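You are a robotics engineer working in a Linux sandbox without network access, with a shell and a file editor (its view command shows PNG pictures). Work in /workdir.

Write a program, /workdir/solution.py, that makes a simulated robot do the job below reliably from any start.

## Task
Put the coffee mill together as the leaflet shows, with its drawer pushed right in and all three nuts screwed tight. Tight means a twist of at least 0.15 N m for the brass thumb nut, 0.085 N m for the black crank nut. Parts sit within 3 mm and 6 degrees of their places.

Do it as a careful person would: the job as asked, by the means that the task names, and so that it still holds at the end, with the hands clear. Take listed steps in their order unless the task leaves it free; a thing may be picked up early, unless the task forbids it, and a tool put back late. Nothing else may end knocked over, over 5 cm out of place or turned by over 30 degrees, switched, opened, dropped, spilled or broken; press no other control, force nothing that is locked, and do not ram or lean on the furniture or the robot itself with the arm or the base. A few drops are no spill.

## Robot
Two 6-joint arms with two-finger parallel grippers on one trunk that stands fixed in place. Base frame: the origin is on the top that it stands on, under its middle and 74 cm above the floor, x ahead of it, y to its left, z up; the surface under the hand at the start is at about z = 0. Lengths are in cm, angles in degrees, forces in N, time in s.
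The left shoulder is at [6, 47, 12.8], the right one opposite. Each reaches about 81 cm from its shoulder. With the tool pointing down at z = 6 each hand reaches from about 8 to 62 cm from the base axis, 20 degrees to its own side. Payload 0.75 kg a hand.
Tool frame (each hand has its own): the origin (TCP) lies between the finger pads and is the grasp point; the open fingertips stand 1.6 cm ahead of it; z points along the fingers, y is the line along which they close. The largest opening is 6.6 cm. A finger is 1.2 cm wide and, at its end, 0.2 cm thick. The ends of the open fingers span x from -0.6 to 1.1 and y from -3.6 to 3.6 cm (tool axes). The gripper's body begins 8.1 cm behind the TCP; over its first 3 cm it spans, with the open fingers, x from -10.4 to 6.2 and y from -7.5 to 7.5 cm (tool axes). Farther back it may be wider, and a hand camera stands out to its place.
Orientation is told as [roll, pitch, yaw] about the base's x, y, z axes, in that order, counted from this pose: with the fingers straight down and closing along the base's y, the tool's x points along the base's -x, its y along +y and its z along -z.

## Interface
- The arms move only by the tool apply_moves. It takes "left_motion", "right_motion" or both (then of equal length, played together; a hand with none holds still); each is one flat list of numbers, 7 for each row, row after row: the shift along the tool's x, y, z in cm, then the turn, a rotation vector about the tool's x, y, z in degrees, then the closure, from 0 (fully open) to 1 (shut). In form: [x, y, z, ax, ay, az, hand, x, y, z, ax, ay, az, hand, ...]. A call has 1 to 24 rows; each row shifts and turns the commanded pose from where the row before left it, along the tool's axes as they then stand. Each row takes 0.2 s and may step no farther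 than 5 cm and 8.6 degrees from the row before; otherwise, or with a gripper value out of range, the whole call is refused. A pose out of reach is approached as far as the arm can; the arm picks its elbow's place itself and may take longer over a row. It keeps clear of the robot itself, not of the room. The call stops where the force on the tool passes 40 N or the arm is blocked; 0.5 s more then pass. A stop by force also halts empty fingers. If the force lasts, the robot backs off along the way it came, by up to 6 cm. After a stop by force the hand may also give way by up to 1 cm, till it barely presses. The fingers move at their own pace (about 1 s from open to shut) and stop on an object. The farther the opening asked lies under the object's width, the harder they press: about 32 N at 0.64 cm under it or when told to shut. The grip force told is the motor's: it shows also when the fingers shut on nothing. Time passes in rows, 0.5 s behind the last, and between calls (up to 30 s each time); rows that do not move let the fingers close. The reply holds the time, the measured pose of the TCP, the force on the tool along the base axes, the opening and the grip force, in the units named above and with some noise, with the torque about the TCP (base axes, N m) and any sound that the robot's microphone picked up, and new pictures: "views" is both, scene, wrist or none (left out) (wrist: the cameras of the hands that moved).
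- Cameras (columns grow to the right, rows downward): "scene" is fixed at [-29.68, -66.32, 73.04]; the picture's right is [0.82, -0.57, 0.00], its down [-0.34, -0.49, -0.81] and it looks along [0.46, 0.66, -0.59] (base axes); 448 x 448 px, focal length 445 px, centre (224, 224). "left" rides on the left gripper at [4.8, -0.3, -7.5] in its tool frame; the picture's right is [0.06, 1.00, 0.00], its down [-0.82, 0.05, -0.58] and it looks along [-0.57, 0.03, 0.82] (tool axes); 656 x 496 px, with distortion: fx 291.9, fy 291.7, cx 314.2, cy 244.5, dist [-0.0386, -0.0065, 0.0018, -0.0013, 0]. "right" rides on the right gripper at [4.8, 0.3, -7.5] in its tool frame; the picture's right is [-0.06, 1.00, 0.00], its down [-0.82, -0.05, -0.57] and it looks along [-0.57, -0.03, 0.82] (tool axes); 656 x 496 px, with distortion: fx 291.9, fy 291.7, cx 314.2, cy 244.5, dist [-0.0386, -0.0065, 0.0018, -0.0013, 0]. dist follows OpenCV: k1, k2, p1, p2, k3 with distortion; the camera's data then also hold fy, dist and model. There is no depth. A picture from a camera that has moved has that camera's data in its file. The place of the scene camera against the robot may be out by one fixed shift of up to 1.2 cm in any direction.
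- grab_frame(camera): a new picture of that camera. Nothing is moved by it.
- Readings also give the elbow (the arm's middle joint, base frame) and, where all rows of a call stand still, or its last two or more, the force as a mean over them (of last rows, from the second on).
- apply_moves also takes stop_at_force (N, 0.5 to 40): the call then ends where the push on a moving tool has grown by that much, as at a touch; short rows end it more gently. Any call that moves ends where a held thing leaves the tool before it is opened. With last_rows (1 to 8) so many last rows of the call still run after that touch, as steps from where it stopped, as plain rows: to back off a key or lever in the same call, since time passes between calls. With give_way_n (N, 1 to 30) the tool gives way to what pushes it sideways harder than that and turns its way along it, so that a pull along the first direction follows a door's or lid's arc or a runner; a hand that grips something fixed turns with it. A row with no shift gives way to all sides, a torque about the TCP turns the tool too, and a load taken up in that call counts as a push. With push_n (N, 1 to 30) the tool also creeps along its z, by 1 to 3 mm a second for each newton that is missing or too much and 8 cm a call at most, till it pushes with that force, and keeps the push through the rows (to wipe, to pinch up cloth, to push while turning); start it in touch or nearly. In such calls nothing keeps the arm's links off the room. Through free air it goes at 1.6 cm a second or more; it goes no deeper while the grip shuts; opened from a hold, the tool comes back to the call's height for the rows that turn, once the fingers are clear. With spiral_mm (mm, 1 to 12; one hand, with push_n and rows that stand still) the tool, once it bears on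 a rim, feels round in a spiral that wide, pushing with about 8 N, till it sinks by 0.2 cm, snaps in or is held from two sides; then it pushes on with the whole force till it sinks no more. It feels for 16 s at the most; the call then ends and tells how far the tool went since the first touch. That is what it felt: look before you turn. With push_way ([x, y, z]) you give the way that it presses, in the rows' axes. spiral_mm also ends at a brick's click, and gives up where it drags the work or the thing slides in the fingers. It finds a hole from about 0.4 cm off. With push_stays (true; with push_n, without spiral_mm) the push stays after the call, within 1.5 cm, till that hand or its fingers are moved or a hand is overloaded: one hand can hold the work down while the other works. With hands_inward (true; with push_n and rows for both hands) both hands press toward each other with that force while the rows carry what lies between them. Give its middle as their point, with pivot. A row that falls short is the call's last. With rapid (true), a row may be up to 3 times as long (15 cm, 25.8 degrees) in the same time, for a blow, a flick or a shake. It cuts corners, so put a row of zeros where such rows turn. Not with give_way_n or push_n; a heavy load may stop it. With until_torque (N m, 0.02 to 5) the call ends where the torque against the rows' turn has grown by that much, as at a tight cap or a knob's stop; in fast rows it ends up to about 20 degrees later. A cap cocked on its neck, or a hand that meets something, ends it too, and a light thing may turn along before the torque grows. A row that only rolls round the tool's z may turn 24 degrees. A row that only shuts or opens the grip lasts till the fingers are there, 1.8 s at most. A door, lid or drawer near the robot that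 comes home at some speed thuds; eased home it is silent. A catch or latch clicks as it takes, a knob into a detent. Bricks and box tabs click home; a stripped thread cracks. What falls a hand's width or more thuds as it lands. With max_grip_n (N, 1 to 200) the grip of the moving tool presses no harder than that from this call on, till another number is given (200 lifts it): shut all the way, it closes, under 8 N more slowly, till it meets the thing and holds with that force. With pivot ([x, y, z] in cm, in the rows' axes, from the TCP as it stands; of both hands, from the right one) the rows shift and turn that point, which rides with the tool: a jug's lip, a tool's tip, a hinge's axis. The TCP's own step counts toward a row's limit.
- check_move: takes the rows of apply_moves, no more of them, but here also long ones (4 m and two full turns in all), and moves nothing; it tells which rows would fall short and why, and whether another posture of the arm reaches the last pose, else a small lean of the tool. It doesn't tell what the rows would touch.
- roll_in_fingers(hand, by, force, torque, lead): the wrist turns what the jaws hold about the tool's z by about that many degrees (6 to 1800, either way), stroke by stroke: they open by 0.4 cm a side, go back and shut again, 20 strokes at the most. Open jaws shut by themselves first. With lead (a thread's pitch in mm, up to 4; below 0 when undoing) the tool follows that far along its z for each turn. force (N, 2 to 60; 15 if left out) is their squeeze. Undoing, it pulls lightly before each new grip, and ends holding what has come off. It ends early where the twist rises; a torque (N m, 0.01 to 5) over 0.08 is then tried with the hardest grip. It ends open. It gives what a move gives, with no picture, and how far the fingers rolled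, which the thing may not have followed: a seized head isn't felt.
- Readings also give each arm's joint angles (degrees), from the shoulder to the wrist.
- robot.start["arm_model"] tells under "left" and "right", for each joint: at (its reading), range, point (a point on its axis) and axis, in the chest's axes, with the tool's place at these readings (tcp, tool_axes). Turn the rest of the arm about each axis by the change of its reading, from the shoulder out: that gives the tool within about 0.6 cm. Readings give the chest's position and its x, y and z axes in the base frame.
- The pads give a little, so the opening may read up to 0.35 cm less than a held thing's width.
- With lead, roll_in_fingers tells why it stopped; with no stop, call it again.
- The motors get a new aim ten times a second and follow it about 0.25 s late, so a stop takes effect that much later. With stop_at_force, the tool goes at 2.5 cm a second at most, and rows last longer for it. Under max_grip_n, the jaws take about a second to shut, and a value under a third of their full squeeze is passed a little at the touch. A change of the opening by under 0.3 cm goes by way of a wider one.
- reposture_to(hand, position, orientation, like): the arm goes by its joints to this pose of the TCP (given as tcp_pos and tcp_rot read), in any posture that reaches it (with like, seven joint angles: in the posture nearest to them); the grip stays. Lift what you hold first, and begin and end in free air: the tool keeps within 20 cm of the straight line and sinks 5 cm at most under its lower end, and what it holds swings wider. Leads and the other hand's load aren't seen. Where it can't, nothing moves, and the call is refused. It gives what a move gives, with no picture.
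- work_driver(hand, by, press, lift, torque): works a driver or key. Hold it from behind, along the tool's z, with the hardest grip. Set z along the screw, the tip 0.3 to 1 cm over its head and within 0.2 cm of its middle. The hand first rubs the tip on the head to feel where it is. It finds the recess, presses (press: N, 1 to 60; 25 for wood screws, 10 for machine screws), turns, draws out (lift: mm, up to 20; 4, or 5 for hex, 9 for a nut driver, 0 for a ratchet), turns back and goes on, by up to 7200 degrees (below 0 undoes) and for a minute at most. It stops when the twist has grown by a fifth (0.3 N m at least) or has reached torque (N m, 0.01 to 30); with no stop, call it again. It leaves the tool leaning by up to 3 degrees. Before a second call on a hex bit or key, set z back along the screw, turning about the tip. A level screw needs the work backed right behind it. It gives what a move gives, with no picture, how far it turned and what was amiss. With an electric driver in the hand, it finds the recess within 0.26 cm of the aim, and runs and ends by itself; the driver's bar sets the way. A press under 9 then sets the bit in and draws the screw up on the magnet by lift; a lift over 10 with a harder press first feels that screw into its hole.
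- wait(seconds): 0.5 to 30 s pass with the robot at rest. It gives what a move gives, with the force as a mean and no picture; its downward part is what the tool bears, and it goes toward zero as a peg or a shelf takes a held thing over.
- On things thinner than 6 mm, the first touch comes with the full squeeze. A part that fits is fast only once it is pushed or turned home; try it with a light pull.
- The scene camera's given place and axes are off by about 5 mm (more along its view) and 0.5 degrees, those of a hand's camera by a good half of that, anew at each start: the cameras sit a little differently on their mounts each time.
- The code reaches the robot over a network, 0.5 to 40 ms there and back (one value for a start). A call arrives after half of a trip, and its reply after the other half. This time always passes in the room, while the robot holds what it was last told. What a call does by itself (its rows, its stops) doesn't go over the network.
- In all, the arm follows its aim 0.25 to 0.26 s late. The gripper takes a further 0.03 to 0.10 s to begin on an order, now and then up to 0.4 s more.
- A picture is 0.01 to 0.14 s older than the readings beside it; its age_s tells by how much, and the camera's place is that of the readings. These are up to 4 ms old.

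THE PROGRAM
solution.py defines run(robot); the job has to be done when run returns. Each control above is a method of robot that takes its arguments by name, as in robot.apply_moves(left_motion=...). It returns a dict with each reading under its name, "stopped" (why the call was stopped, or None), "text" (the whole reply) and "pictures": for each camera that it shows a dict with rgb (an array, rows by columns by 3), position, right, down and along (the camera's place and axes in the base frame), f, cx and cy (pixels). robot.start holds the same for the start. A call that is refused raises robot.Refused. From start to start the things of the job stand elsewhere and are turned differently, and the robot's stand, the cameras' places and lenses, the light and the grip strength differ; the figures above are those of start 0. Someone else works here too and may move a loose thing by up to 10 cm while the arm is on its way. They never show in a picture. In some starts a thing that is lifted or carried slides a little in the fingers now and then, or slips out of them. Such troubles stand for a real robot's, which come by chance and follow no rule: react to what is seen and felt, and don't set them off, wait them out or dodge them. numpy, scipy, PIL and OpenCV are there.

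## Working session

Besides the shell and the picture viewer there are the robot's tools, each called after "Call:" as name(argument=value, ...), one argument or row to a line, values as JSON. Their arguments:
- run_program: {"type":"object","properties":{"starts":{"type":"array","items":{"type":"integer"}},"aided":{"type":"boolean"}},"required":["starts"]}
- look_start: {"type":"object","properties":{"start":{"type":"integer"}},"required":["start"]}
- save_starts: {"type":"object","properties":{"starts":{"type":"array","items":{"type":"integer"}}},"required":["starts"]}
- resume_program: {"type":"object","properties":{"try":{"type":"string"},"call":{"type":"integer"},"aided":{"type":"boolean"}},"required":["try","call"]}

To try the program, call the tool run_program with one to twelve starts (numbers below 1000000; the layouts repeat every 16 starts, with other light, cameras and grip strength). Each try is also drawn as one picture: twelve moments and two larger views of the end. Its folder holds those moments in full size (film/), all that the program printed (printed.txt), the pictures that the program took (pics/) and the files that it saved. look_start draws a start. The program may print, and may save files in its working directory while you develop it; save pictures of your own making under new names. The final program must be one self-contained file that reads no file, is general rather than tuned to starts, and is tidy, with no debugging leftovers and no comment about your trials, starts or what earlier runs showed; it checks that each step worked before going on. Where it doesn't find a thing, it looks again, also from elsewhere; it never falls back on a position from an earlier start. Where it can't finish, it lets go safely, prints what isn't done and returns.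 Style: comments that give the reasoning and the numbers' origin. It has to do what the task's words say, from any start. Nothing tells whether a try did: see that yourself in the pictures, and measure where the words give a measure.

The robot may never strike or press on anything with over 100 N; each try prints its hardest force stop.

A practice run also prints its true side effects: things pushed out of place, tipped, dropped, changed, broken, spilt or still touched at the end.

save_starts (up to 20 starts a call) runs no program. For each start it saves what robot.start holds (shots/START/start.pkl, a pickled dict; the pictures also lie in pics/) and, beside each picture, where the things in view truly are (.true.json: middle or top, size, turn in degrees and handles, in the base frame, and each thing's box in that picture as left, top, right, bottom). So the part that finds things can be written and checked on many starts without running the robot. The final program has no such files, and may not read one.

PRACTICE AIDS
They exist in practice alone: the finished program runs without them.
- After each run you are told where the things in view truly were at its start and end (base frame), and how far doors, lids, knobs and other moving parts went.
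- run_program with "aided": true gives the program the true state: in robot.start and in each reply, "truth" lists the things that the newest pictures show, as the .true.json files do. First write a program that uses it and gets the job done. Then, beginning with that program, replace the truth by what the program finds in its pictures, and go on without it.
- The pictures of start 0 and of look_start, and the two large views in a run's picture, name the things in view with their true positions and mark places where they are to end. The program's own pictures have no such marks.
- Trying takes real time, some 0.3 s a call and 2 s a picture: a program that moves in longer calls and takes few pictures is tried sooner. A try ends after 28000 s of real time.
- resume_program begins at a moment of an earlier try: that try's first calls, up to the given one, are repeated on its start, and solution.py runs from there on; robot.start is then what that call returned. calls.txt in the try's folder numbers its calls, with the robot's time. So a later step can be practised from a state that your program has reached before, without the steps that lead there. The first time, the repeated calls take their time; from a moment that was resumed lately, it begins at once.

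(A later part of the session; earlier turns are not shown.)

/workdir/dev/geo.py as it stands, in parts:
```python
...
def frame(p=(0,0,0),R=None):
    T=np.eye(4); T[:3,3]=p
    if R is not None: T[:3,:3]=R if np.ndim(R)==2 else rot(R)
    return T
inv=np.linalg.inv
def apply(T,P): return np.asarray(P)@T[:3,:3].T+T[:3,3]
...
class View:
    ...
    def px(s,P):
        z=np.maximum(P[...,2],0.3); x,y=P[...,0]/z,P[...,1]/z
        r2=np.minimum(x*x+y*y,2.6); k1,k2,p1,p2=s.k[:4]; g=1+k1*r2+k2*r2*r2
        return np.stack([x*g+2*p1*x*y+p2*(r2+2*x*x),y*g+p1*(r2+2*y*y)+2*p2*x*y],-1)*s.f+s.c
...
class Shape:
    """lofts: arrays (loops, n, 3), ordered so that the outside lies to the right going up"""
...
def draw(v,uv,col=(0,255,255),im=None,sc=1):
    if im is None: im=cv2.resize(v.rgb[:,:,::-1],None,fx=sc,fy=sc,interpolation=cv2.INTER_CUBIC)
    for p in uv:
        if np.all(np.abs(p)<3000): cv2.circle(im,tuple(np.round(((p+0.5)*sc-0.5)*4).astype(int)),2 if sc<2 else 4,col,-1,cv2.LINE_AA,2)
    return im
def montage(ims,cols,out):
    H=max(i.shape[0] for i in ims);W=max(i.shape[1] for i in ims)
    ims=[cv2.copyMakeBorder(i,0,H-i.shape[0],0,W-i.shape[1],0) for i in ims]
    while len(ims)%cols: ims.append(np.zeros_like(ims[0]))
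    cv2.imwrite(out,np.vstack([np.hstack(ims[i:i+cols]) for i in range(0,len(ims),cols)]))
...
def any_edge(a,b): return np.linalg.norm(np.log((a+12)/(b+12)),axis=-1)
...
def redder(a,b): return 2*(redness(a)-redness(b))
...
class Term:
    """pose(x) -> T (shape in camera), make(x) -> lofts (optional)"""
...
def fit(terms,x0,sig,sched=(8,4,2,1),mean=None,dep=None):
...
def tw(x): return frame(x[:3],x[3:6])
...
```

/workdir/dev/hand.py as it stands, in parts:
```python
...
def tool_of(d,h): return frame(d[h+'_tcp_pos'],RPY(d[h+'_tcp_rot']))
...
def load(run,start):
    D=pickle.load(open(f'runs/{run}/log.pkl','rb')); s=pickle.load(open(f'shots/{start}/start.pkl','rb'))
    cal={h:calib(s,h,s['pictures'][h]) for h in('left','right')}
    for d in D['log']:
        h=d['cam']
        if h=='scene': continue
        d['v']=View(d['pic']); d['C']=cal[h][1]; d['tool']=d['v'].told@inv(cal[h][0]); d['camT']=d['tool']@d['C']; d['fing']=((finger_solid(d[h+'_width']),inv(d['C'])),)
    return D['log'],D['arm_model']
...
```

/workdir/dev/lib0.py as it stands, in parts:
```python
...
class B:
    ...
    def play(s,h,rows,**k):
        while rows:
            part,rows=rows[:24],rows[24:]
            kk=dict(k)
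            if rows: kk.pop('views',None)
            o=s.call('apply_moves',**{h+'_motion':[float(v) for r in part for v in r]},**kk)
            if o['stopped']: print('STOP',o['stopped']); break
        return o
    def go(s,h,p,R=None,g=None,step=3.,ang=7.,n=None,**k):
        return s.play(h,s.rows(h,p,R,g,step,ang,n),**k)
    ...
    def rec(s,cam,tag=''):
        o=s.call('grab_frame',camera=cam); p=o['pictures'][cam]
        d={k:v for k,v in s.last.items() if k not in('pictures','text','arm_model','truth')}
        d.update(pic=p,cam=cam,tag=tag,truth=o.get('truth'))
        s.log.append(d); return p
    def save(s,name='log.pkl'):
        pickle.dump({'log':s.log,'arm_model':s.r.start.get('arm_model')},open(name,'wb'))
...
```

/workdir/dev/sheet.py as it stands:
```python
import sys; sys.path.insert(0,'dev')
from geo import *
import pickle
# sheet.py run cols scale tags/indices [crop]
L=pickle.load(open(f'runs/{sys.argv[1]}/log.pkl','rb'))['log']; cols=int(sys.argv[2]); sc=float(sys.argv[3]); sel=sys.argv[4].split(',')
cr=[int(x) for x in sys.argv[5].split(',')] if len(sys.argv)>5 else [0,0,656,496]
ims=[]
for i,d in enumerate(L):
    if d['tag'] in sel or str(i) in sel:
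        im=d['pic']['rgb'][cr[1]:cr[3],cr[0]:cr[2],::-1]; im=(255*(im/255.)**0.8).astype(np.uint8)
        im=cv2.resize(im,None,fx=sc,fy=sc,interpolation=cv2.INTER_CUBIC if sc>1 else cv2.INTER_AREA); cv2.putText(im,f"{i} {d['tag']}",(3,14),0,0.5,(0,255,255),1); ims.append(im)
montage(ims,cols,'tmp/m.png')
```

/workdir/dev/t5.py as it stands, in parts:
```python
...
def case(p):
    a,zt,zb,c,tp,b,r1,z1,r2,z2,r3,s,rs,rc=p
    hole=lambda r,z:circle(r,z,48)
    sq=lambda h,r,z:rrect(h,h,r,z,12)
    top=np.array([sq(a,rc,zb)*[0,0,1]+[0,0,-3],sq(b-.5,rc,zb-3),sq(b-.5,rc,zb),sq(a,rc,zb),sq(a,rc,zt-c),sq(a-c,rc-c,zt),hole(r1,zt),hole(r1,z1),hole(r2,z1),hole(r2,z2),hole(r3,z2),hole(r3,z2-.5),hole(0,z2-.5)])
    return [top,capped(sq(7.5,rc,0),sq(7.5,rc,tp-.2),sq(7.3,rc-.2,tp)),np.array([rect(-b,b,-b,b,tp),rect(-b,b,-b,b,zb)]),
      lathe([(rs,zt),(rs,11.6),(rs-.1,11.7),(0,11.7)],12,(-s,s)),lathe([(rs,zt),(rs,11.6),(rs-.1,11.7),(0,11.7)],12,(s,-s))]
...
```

View /workdir/tmp/m.png

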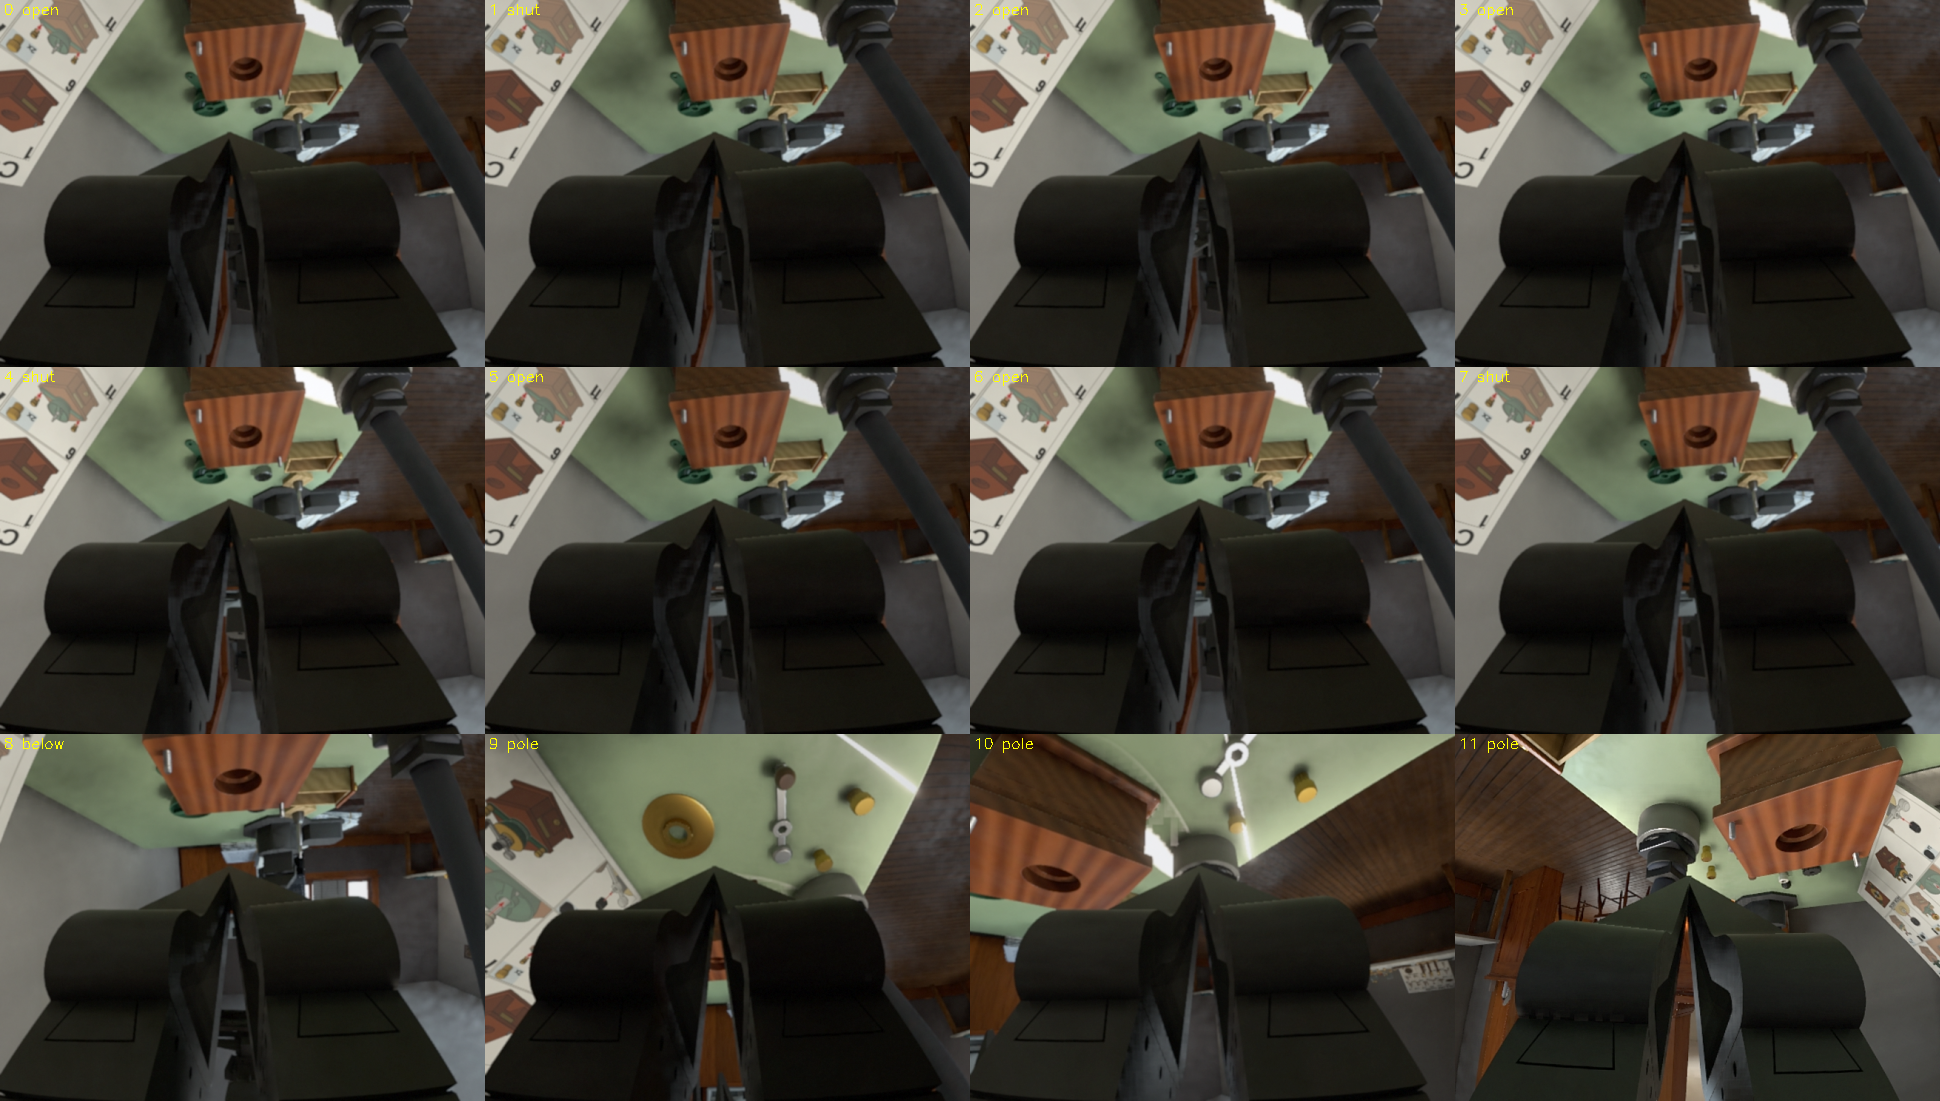

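```bash
cd /workdir; cat > dev/e5.py <<'E'
def run(robot):
    b=B(robot); out=[]
    def note(tag): out.append((tag,{k:v for k,v in b.last.items() if k not in('pictures','text')}))
    b.go('right',(30,-30,25),(0,0,0)); b.go('left',(25,25,28),(0,0,-45))
    b.go('left',(18.5,2,28),(0,0,-75)); b.go('left',(18.5,2,22),(0,0,-75)); b.play('left',[[0,0,-.3,0,0,0,0]]); note('arr')
    for i in range(8): b.play('left',[[0,0,.001*(-1)**i,0,0,0,0]]); note('tiny')
    for i in range(8): b.play('left',[[0,0,.1*(-1)**i,0,0,0,0]]); note('1mm')
    for i in range(6): b.play('left',[[0,0,0,0,0,2*(-1)**i,0]]); note('roll')
    for i in range(6): b.play('left',[[0,0,.1*(-1)**i,0,0,0,0]]+[[0]*7]*2); note('1mm+0')
    pickle.dump((out,robot.start['arm_model']),open('noise.pkl','wb'))
    b.go('left',(20,12,22),(0,0,-90))
    b.go('right',(20,-14,25),(0,0,60)); b.go('right',(20,-10,30),(0,-45,90))
    for yaw in(0,-45,-90,-135,-180):
        b.go('left',(20,14,22),(0,0,yaw),g=0); b.rec('right','open')
        if yaw in(0,-90,-180): b.go('left',(20,14,22),(0,0,yaw),g=0.7,n=4); b.rec('right','shut')
    b.go('left',(25,25,25),(0,0,-60),g=0)
    b.go('right',(16,-12,20),(0,-35,135)); b.rec('right','pole')
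    b.go('right',(20,-20,20),(0,0,90))
    b.go('left',(14,18,20),(0,-35,-130)); b.rec('left','pole')
    b.go('left',(4,16,14),(0,-25,-100)); b.rec('left','pole')
    b.go('left',(4,16,25),(0,-25,-100)); b.rec('left','pole')
    b.save()
E
cat dev/lib0.py dev/e5.py > solution.py
```

```text
(no output)
```

Call:
run_program(
  starts=[3],
  aided=true,
)

```text
start 3: the program ran to its end; ended at 65 s after 62 calls; force stops 0; side effects: none; picture: runs/008_start3/film.png
truly, at the start (base frame, cm): small grounds drawer middle [2.5, 19.9, 2.4], turned -91.0 degrees; steel burr spindle middle [3.5, 32.4, 6.6], turned -118.0 degrees; grey ring burr middle [13.7, 27.5, 1.1], turned -81.0 degrees; green iron hopper middle [27.1, 21.5, 2.0], turned -69.0 degrees; white bearing bush middle [14.3, -26.9, 1.0], turned -66.0 degrees; brass hopper cover middle [20.3, -15.2, 0.6], turned -97.0 degrees; black notched collar middle [20.4, -27.1, 0.5], turned -70.0 degrees; balanced steel crank middle [8.2, -14.9, 1.6], turned -86.0 degrees; brass thumb nut middle [2.6, -8.8, 1.3], turned -94.0 degrees; brass thumb nut middle [0.3, -16.4, 1.3], turned -70.0 degrees; black crank nut middle [14.5, -31.7, 1.0], turned -100.0 degrees; leaflet middle [40.4, -25.0, 13.3], turned -87.0 degrees; beech spindle block middle [3.5, 32.4, 0.9], turned -118.0 degrees; cherry mill case middle [18.5, 2.0, 5.9], turned -90.0 degrees
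truly, at the end (base frame, cm): small grounds drawer middle [2.5, 19.9, 2.4], turned -91.0 degrees; steel burr spindle middle [3.5, 32.4, 6.6], turned -118.0 degrees; grey ring burr middle [13.7, 27.5, 1.1], turned -81.0 degrees; green iron hopper middle [27.1, 21.5, 2.0], turned -69.0 degrees; white bearing bush middle [14.3, -26.9, 1.0], turned -66.0 degrees; brass hopper cover middle [20.3, -15.2, 0.6], turned -97.0 degrees; black notched collar middle [20.4, -27.1, 0.5], turned -70.0 degrees; balanced steel crank middle [8.2, -14.9, 1.6], turned -86.0 degrees; brass thumb nut middle [2.6, -8.8, 1.3], turned -94.0 degrees; brass thumb nut middle [0.3, -16.4, 1.3], turned -70.0 degrees; black crank nut middle [14.5, -31.7, 1.0], turned -100.0 degrees; leaflet middle [40.4, -25.0, 13.3], turned -87.0 degrees; cherry mill case middle [18.5, 2.0, 5.9], turned -90.0 degrees; beech spindle block middle [3.5, 32.4, 0.9], turned -118.0 degrees
```

```bash
cd /workdir; python - <<'E'
import pickle,numpy as np
np.set_printoptions(precision=2,suppress=True,linewidth=200)
out,am=pickle.load(open('runs/008_start3/noise.pkl','rb'))
p=None
for tag,o in out:
    x=np.r_[o['left_tcp_pos'],o['left_tcp_rot']]
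    if p is not None: print(tag,(x-p)[:3]*10,(x-p)[3:],'F',o['left_wrist_force'],o['left_ft_torque'])
    p=x
E
python dev/sheet.py 008_start3 4 .74 open,shut,below,pole
```

```text
tiny [0.  0.  0.3] [0. 0. 0.] F [-0.3, 0.9, -5.2] [-0.23, -0.17, 0.02]
tiny [0.  0.  0.2] [-0.1 -0.1  0. ] F [0.0, 0.9, -5.4] [-0.25, -0.15, 0.02]
tiny [ 0.  -0.1  0.3] [0. 0. 0.] F [0.6, 0.1, -5.0] [-0.25, -0.16, -0.02]
tiny [0.  0.  0.2] [0. 0. 0.] F [0.4, 0.7, -5.3] [-0.2, -0.13, -0.01]
tiny [0.  0.  0.2] [ 0.  -0.1  0. ] F [0.3, 0.1, -3.6] [-0.2, -0.15, 0.0]
tiny [0.1 0.2 0.1] [0. 0. 0.] F [-0.7, -0.5, -4.6] [-0.21, -0.15, 0.04]
tiny [0.  0.  0.2] [0. 0. 0.] F [0.5, -1.0, -3.8] [-0.23, -0.14, 0.0]
tiny [-0.1 -0.1  0.2] [0. 0. 0.] F [0.5, -0.5, -4.0] [-0.16, -0.14, -0.01]
1mm [-0.1 -0.3  0.4] [ 0.  -0.1  0. ] F [0.5, -0.9, -3.7] [-0.18, -0.15, 0.01]
1mm [0.  0.  0.2] [0. 0. 0.] F [0.2, -1.9, -2.1] [-0.19, -0.13, 0.02]
1mm [0.  0.  0.1] [0. 0. 0.] F [-1.0, -1.0, -3.1] [-0.2, -0.15, 0.04]
1mm [0.  0.  0.2] [0. 0. 0.] F [-0.2, -2.1, -3.5] [-0.11, -0.1, 0.0]
1mm [0.1 0.3 0.1] [ 0.  -0.1  0. ] F [0.2, -2.8, -1.5] [0.0, -0.1, 0.01]
1mm [0.  0.  0.1] [0. 0. 0.] F [-0.4, -1.3, -2.0] [-0.25, -0.1, 0.02]
1mm [0.  0.  0.2] [0. 0. 0.] F [0.2, -1.1, -2.9] [-0.05, -0.09, -0.02]
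1mm [-0.1  0.4  0.2] [0.  0.1 0. ] F [-1.5, 3.3, -5.3] [-0.24, -0.15, 0.01]
roll [ 0.  -0.3  1.9] [ 0.  -0.1 -1.8] F [-0.8, 5.1, -4.8] [-0.18, -0.13, 0.03]
roll [0.  0.  0.1] [0.  0.  1.5] F [0.2, -0.7, -1.3] [-0.01, -0.11, 0.02]
roll [0.4 0.  0.2] [ 0.   0.  -1.4] F [-2.0, 4.2, -5.2] [-0.11, -0.13, 0.04]
roll [0.4 0.1 0.1] [0.  0.  1.6] F [-1.1, 3.3, -4.0] [-0.14, -0.13, 0.01]
roll [0.  0.  0.2] [ 0.   0.  -1.7] F [-0.2, 1.5, -1.4] [0.09, -0.06, 0.07]
roll [0.  0.  0.1] [ 0.  -0.1  1.8] F [-0.2, 0.5, -1.4] [0.07, -0.07, -0.02]
1mm+0 [ 0.1 -0.4  0. ] [ 0.  -0.1  0.1] F [3.1, -10.4, 3.9] [0.29, -0.02, -0.02]
1mm+0 [0.  0.  0.1] [0. 0. 0.] F [0.7, -1.7, -1.3] [-0.04, -0.09, -0.01]
1mm+0 [0. 0. 0.] [0. 0. 0.] F [1.8, -5.0, 2.3] [0.15, -0.04, 0.0]
1mm+0 [0.  0.  0.1] [0. 0. 0.] F [1.3, 0.0, -2.1] [-0.13, -0.09, 0.02]
1mm+0 [0.1 0.  0. ] [ 0.  -0.1  0. ] F [-1.5, 3.1, -3.2] [-0.02, -0.09, -0.01]
1mm+0 [0.  0.  0.1] [0.  0.  0.1] F [0.6, -1.8, -0.3] [0.04, -0.07, 0.0]
```

View /workdir/tmp/m.png

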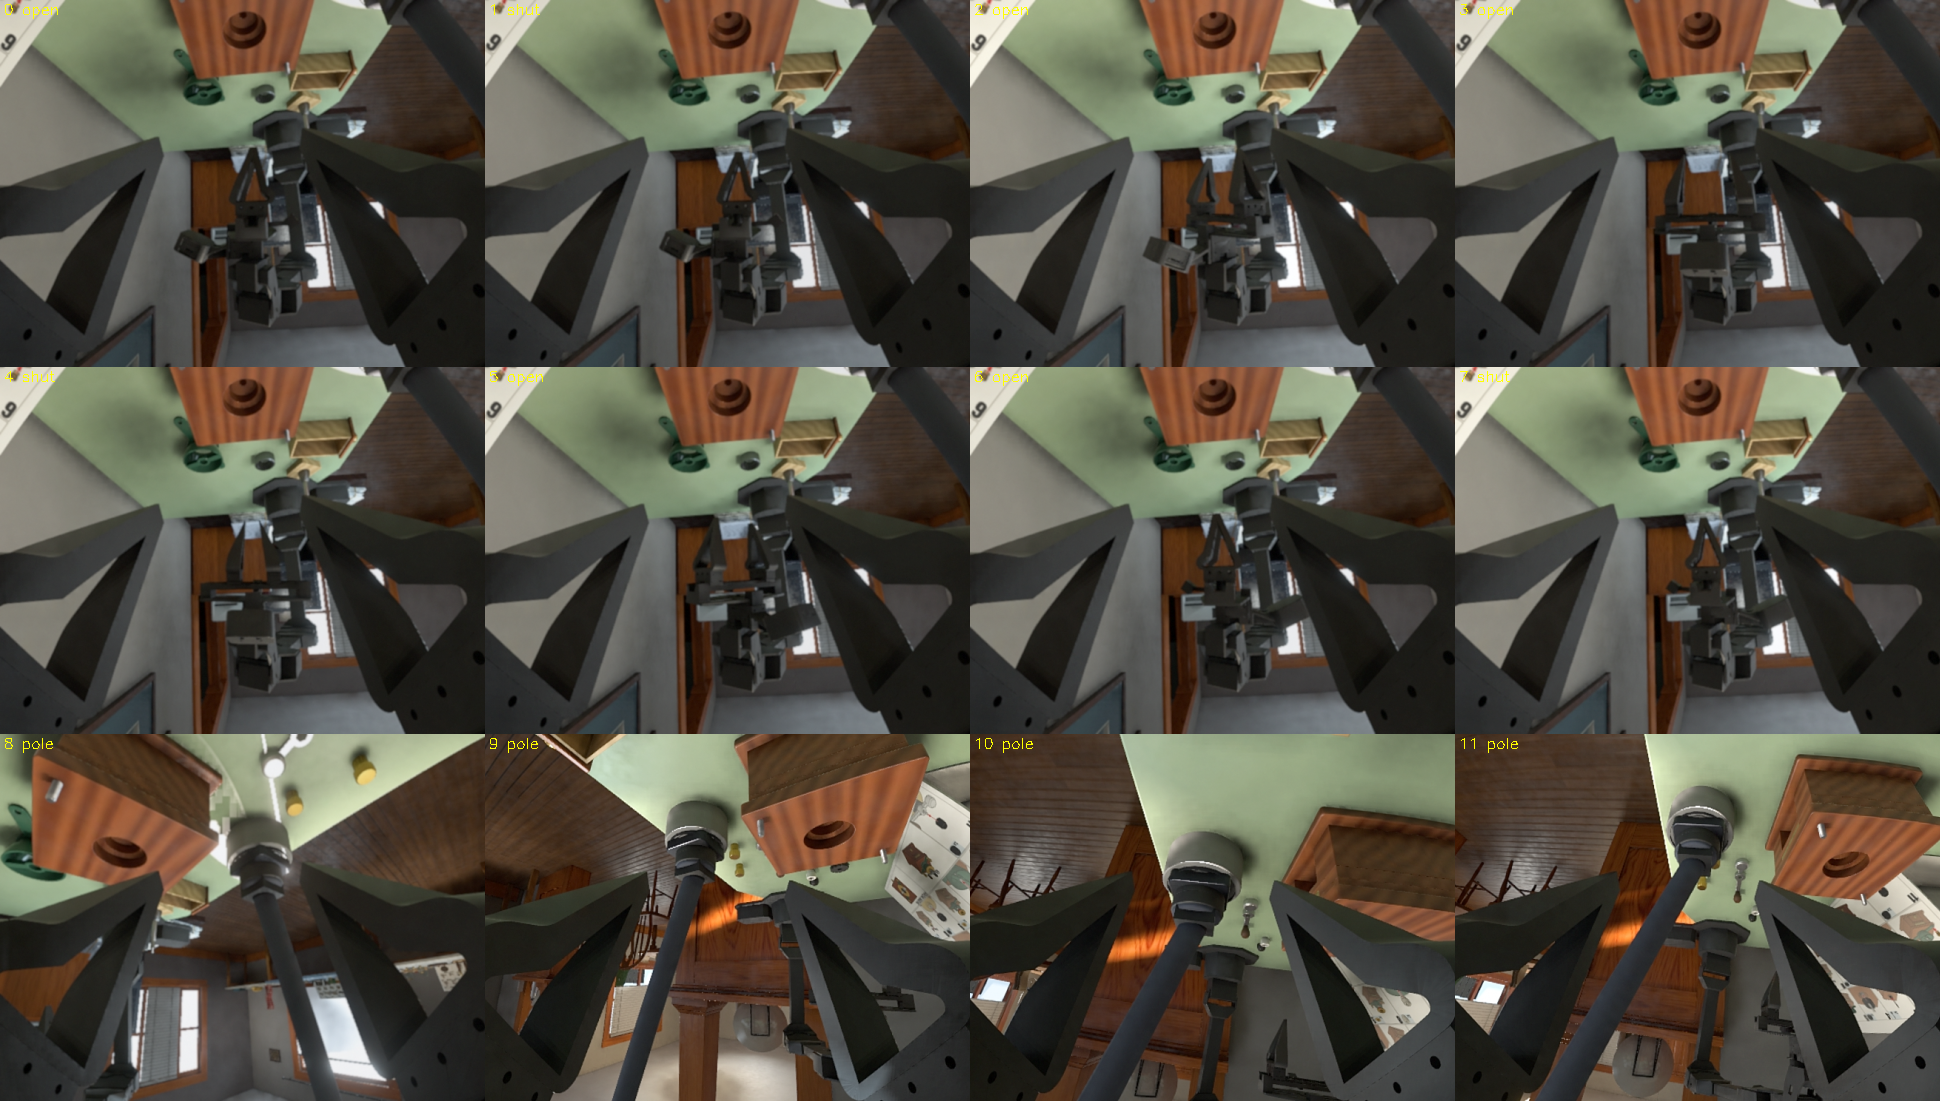

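```bash
cd /workdir; cat > dev/t11.py <<'E'
import sys; sys.path.insert(0,'dev')
from hand import *
from t5 import case
D,am=load('008_start3',3)
sh=Shape(case([7.1,10,8.6,.03,.8,6.4,2.5,8.6,1.7,7.4,.45,5.6,.3,.4]),.25); cs=frame((18.5,2,0))
def anchor(d):
    rng=np.random.default_rng(0); best=None
    for k in range(10):
        P=lambda x:inv(d['tool']@tw(x)@d['C'])@cs
        t=Term(d['v'],sh,P,lambda x:d['fing'],kind=lambda a,b:np.maximum(redder(a,b),0)+0.3*any_edge(a,b))
        x,cov=fit([t],rng.normal(size=6)*([.3]*3+[1.5]*3),[.7]*3+[3]*3,(12,8,5,3,2,1,.8),mean=np.zeros(6))
        if best is None or t.hit.mean()>best[0]: best=(t.hit.mean(),x)
    d['camT']=d['tool']@tw(best[1])@d['C']; print(best)
ims=[]
def grid(d,T,ax,r0,r1,crop,sc):
    v=d['v']; im=cv2.resize((255*(v.rgb[:,:,::-1]/255.)**.5).astype(np.uint8),None,fx=sc,fy=sc,interpolation=cv2.INTER_CUBIC); M=inv(d['camT'])@T; lab=[]
    for a in r0:
        for z in r1:
            p=np.zeros(3); p[ax]=a; p[2]=z; u=v.px(apply(M,p)[None]); draw(v,u,(0,0,255) if a%10==0 or z%10==0 else (0,255,255),im,sc)
    return im[crop[1]*sc:crop[3]*sc,crop[0]*sc:crop[2]*sc][::-1,::-1].copy()
for i,ax in((0,0),(3,1),(4,1)):
    d=D[i]; anchor(d); ims.append(grid(d,tool_of(d,'left'),ax,range(-12,13,2),range(-24,3,2),(215,180,465,460),3))
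montage(ims,3,'tmp/m1.png'); ims=[]
for i in(10,11):
    d=D[i]; anchor(d); ims.append(grid(d,frame(),0,range(-20,13,2),range(0,40,2),(60,40,460,496),2))
montage(ims,3,'tmp/m2.png')
E
python dev/t11.py
```

```text
(np.float64(0.9048843187660668), array([ 0.3 , -0.14,  0.38,  0.5 ,  1.32,  1.7 ]))
(np.float64(0.9005102040816326), array([ 0.27, -0.13,  0.4 ,  0.53,  1.4 ,  1.69]))
(np.float64(0.8994845360824743), array([ 0.27, -0.14,  0.4 ,  0.5 ,  1.39,  1.69]))
(np.float64(0.741869918699187), array([-1.53, -1.77, -0.65,  2.41, -4.99, -7.43]))
(np.float64(0.7535934291581109), array([-1.66, -1.98, -0.72,  3.38, -4.84, -6.37]))
```

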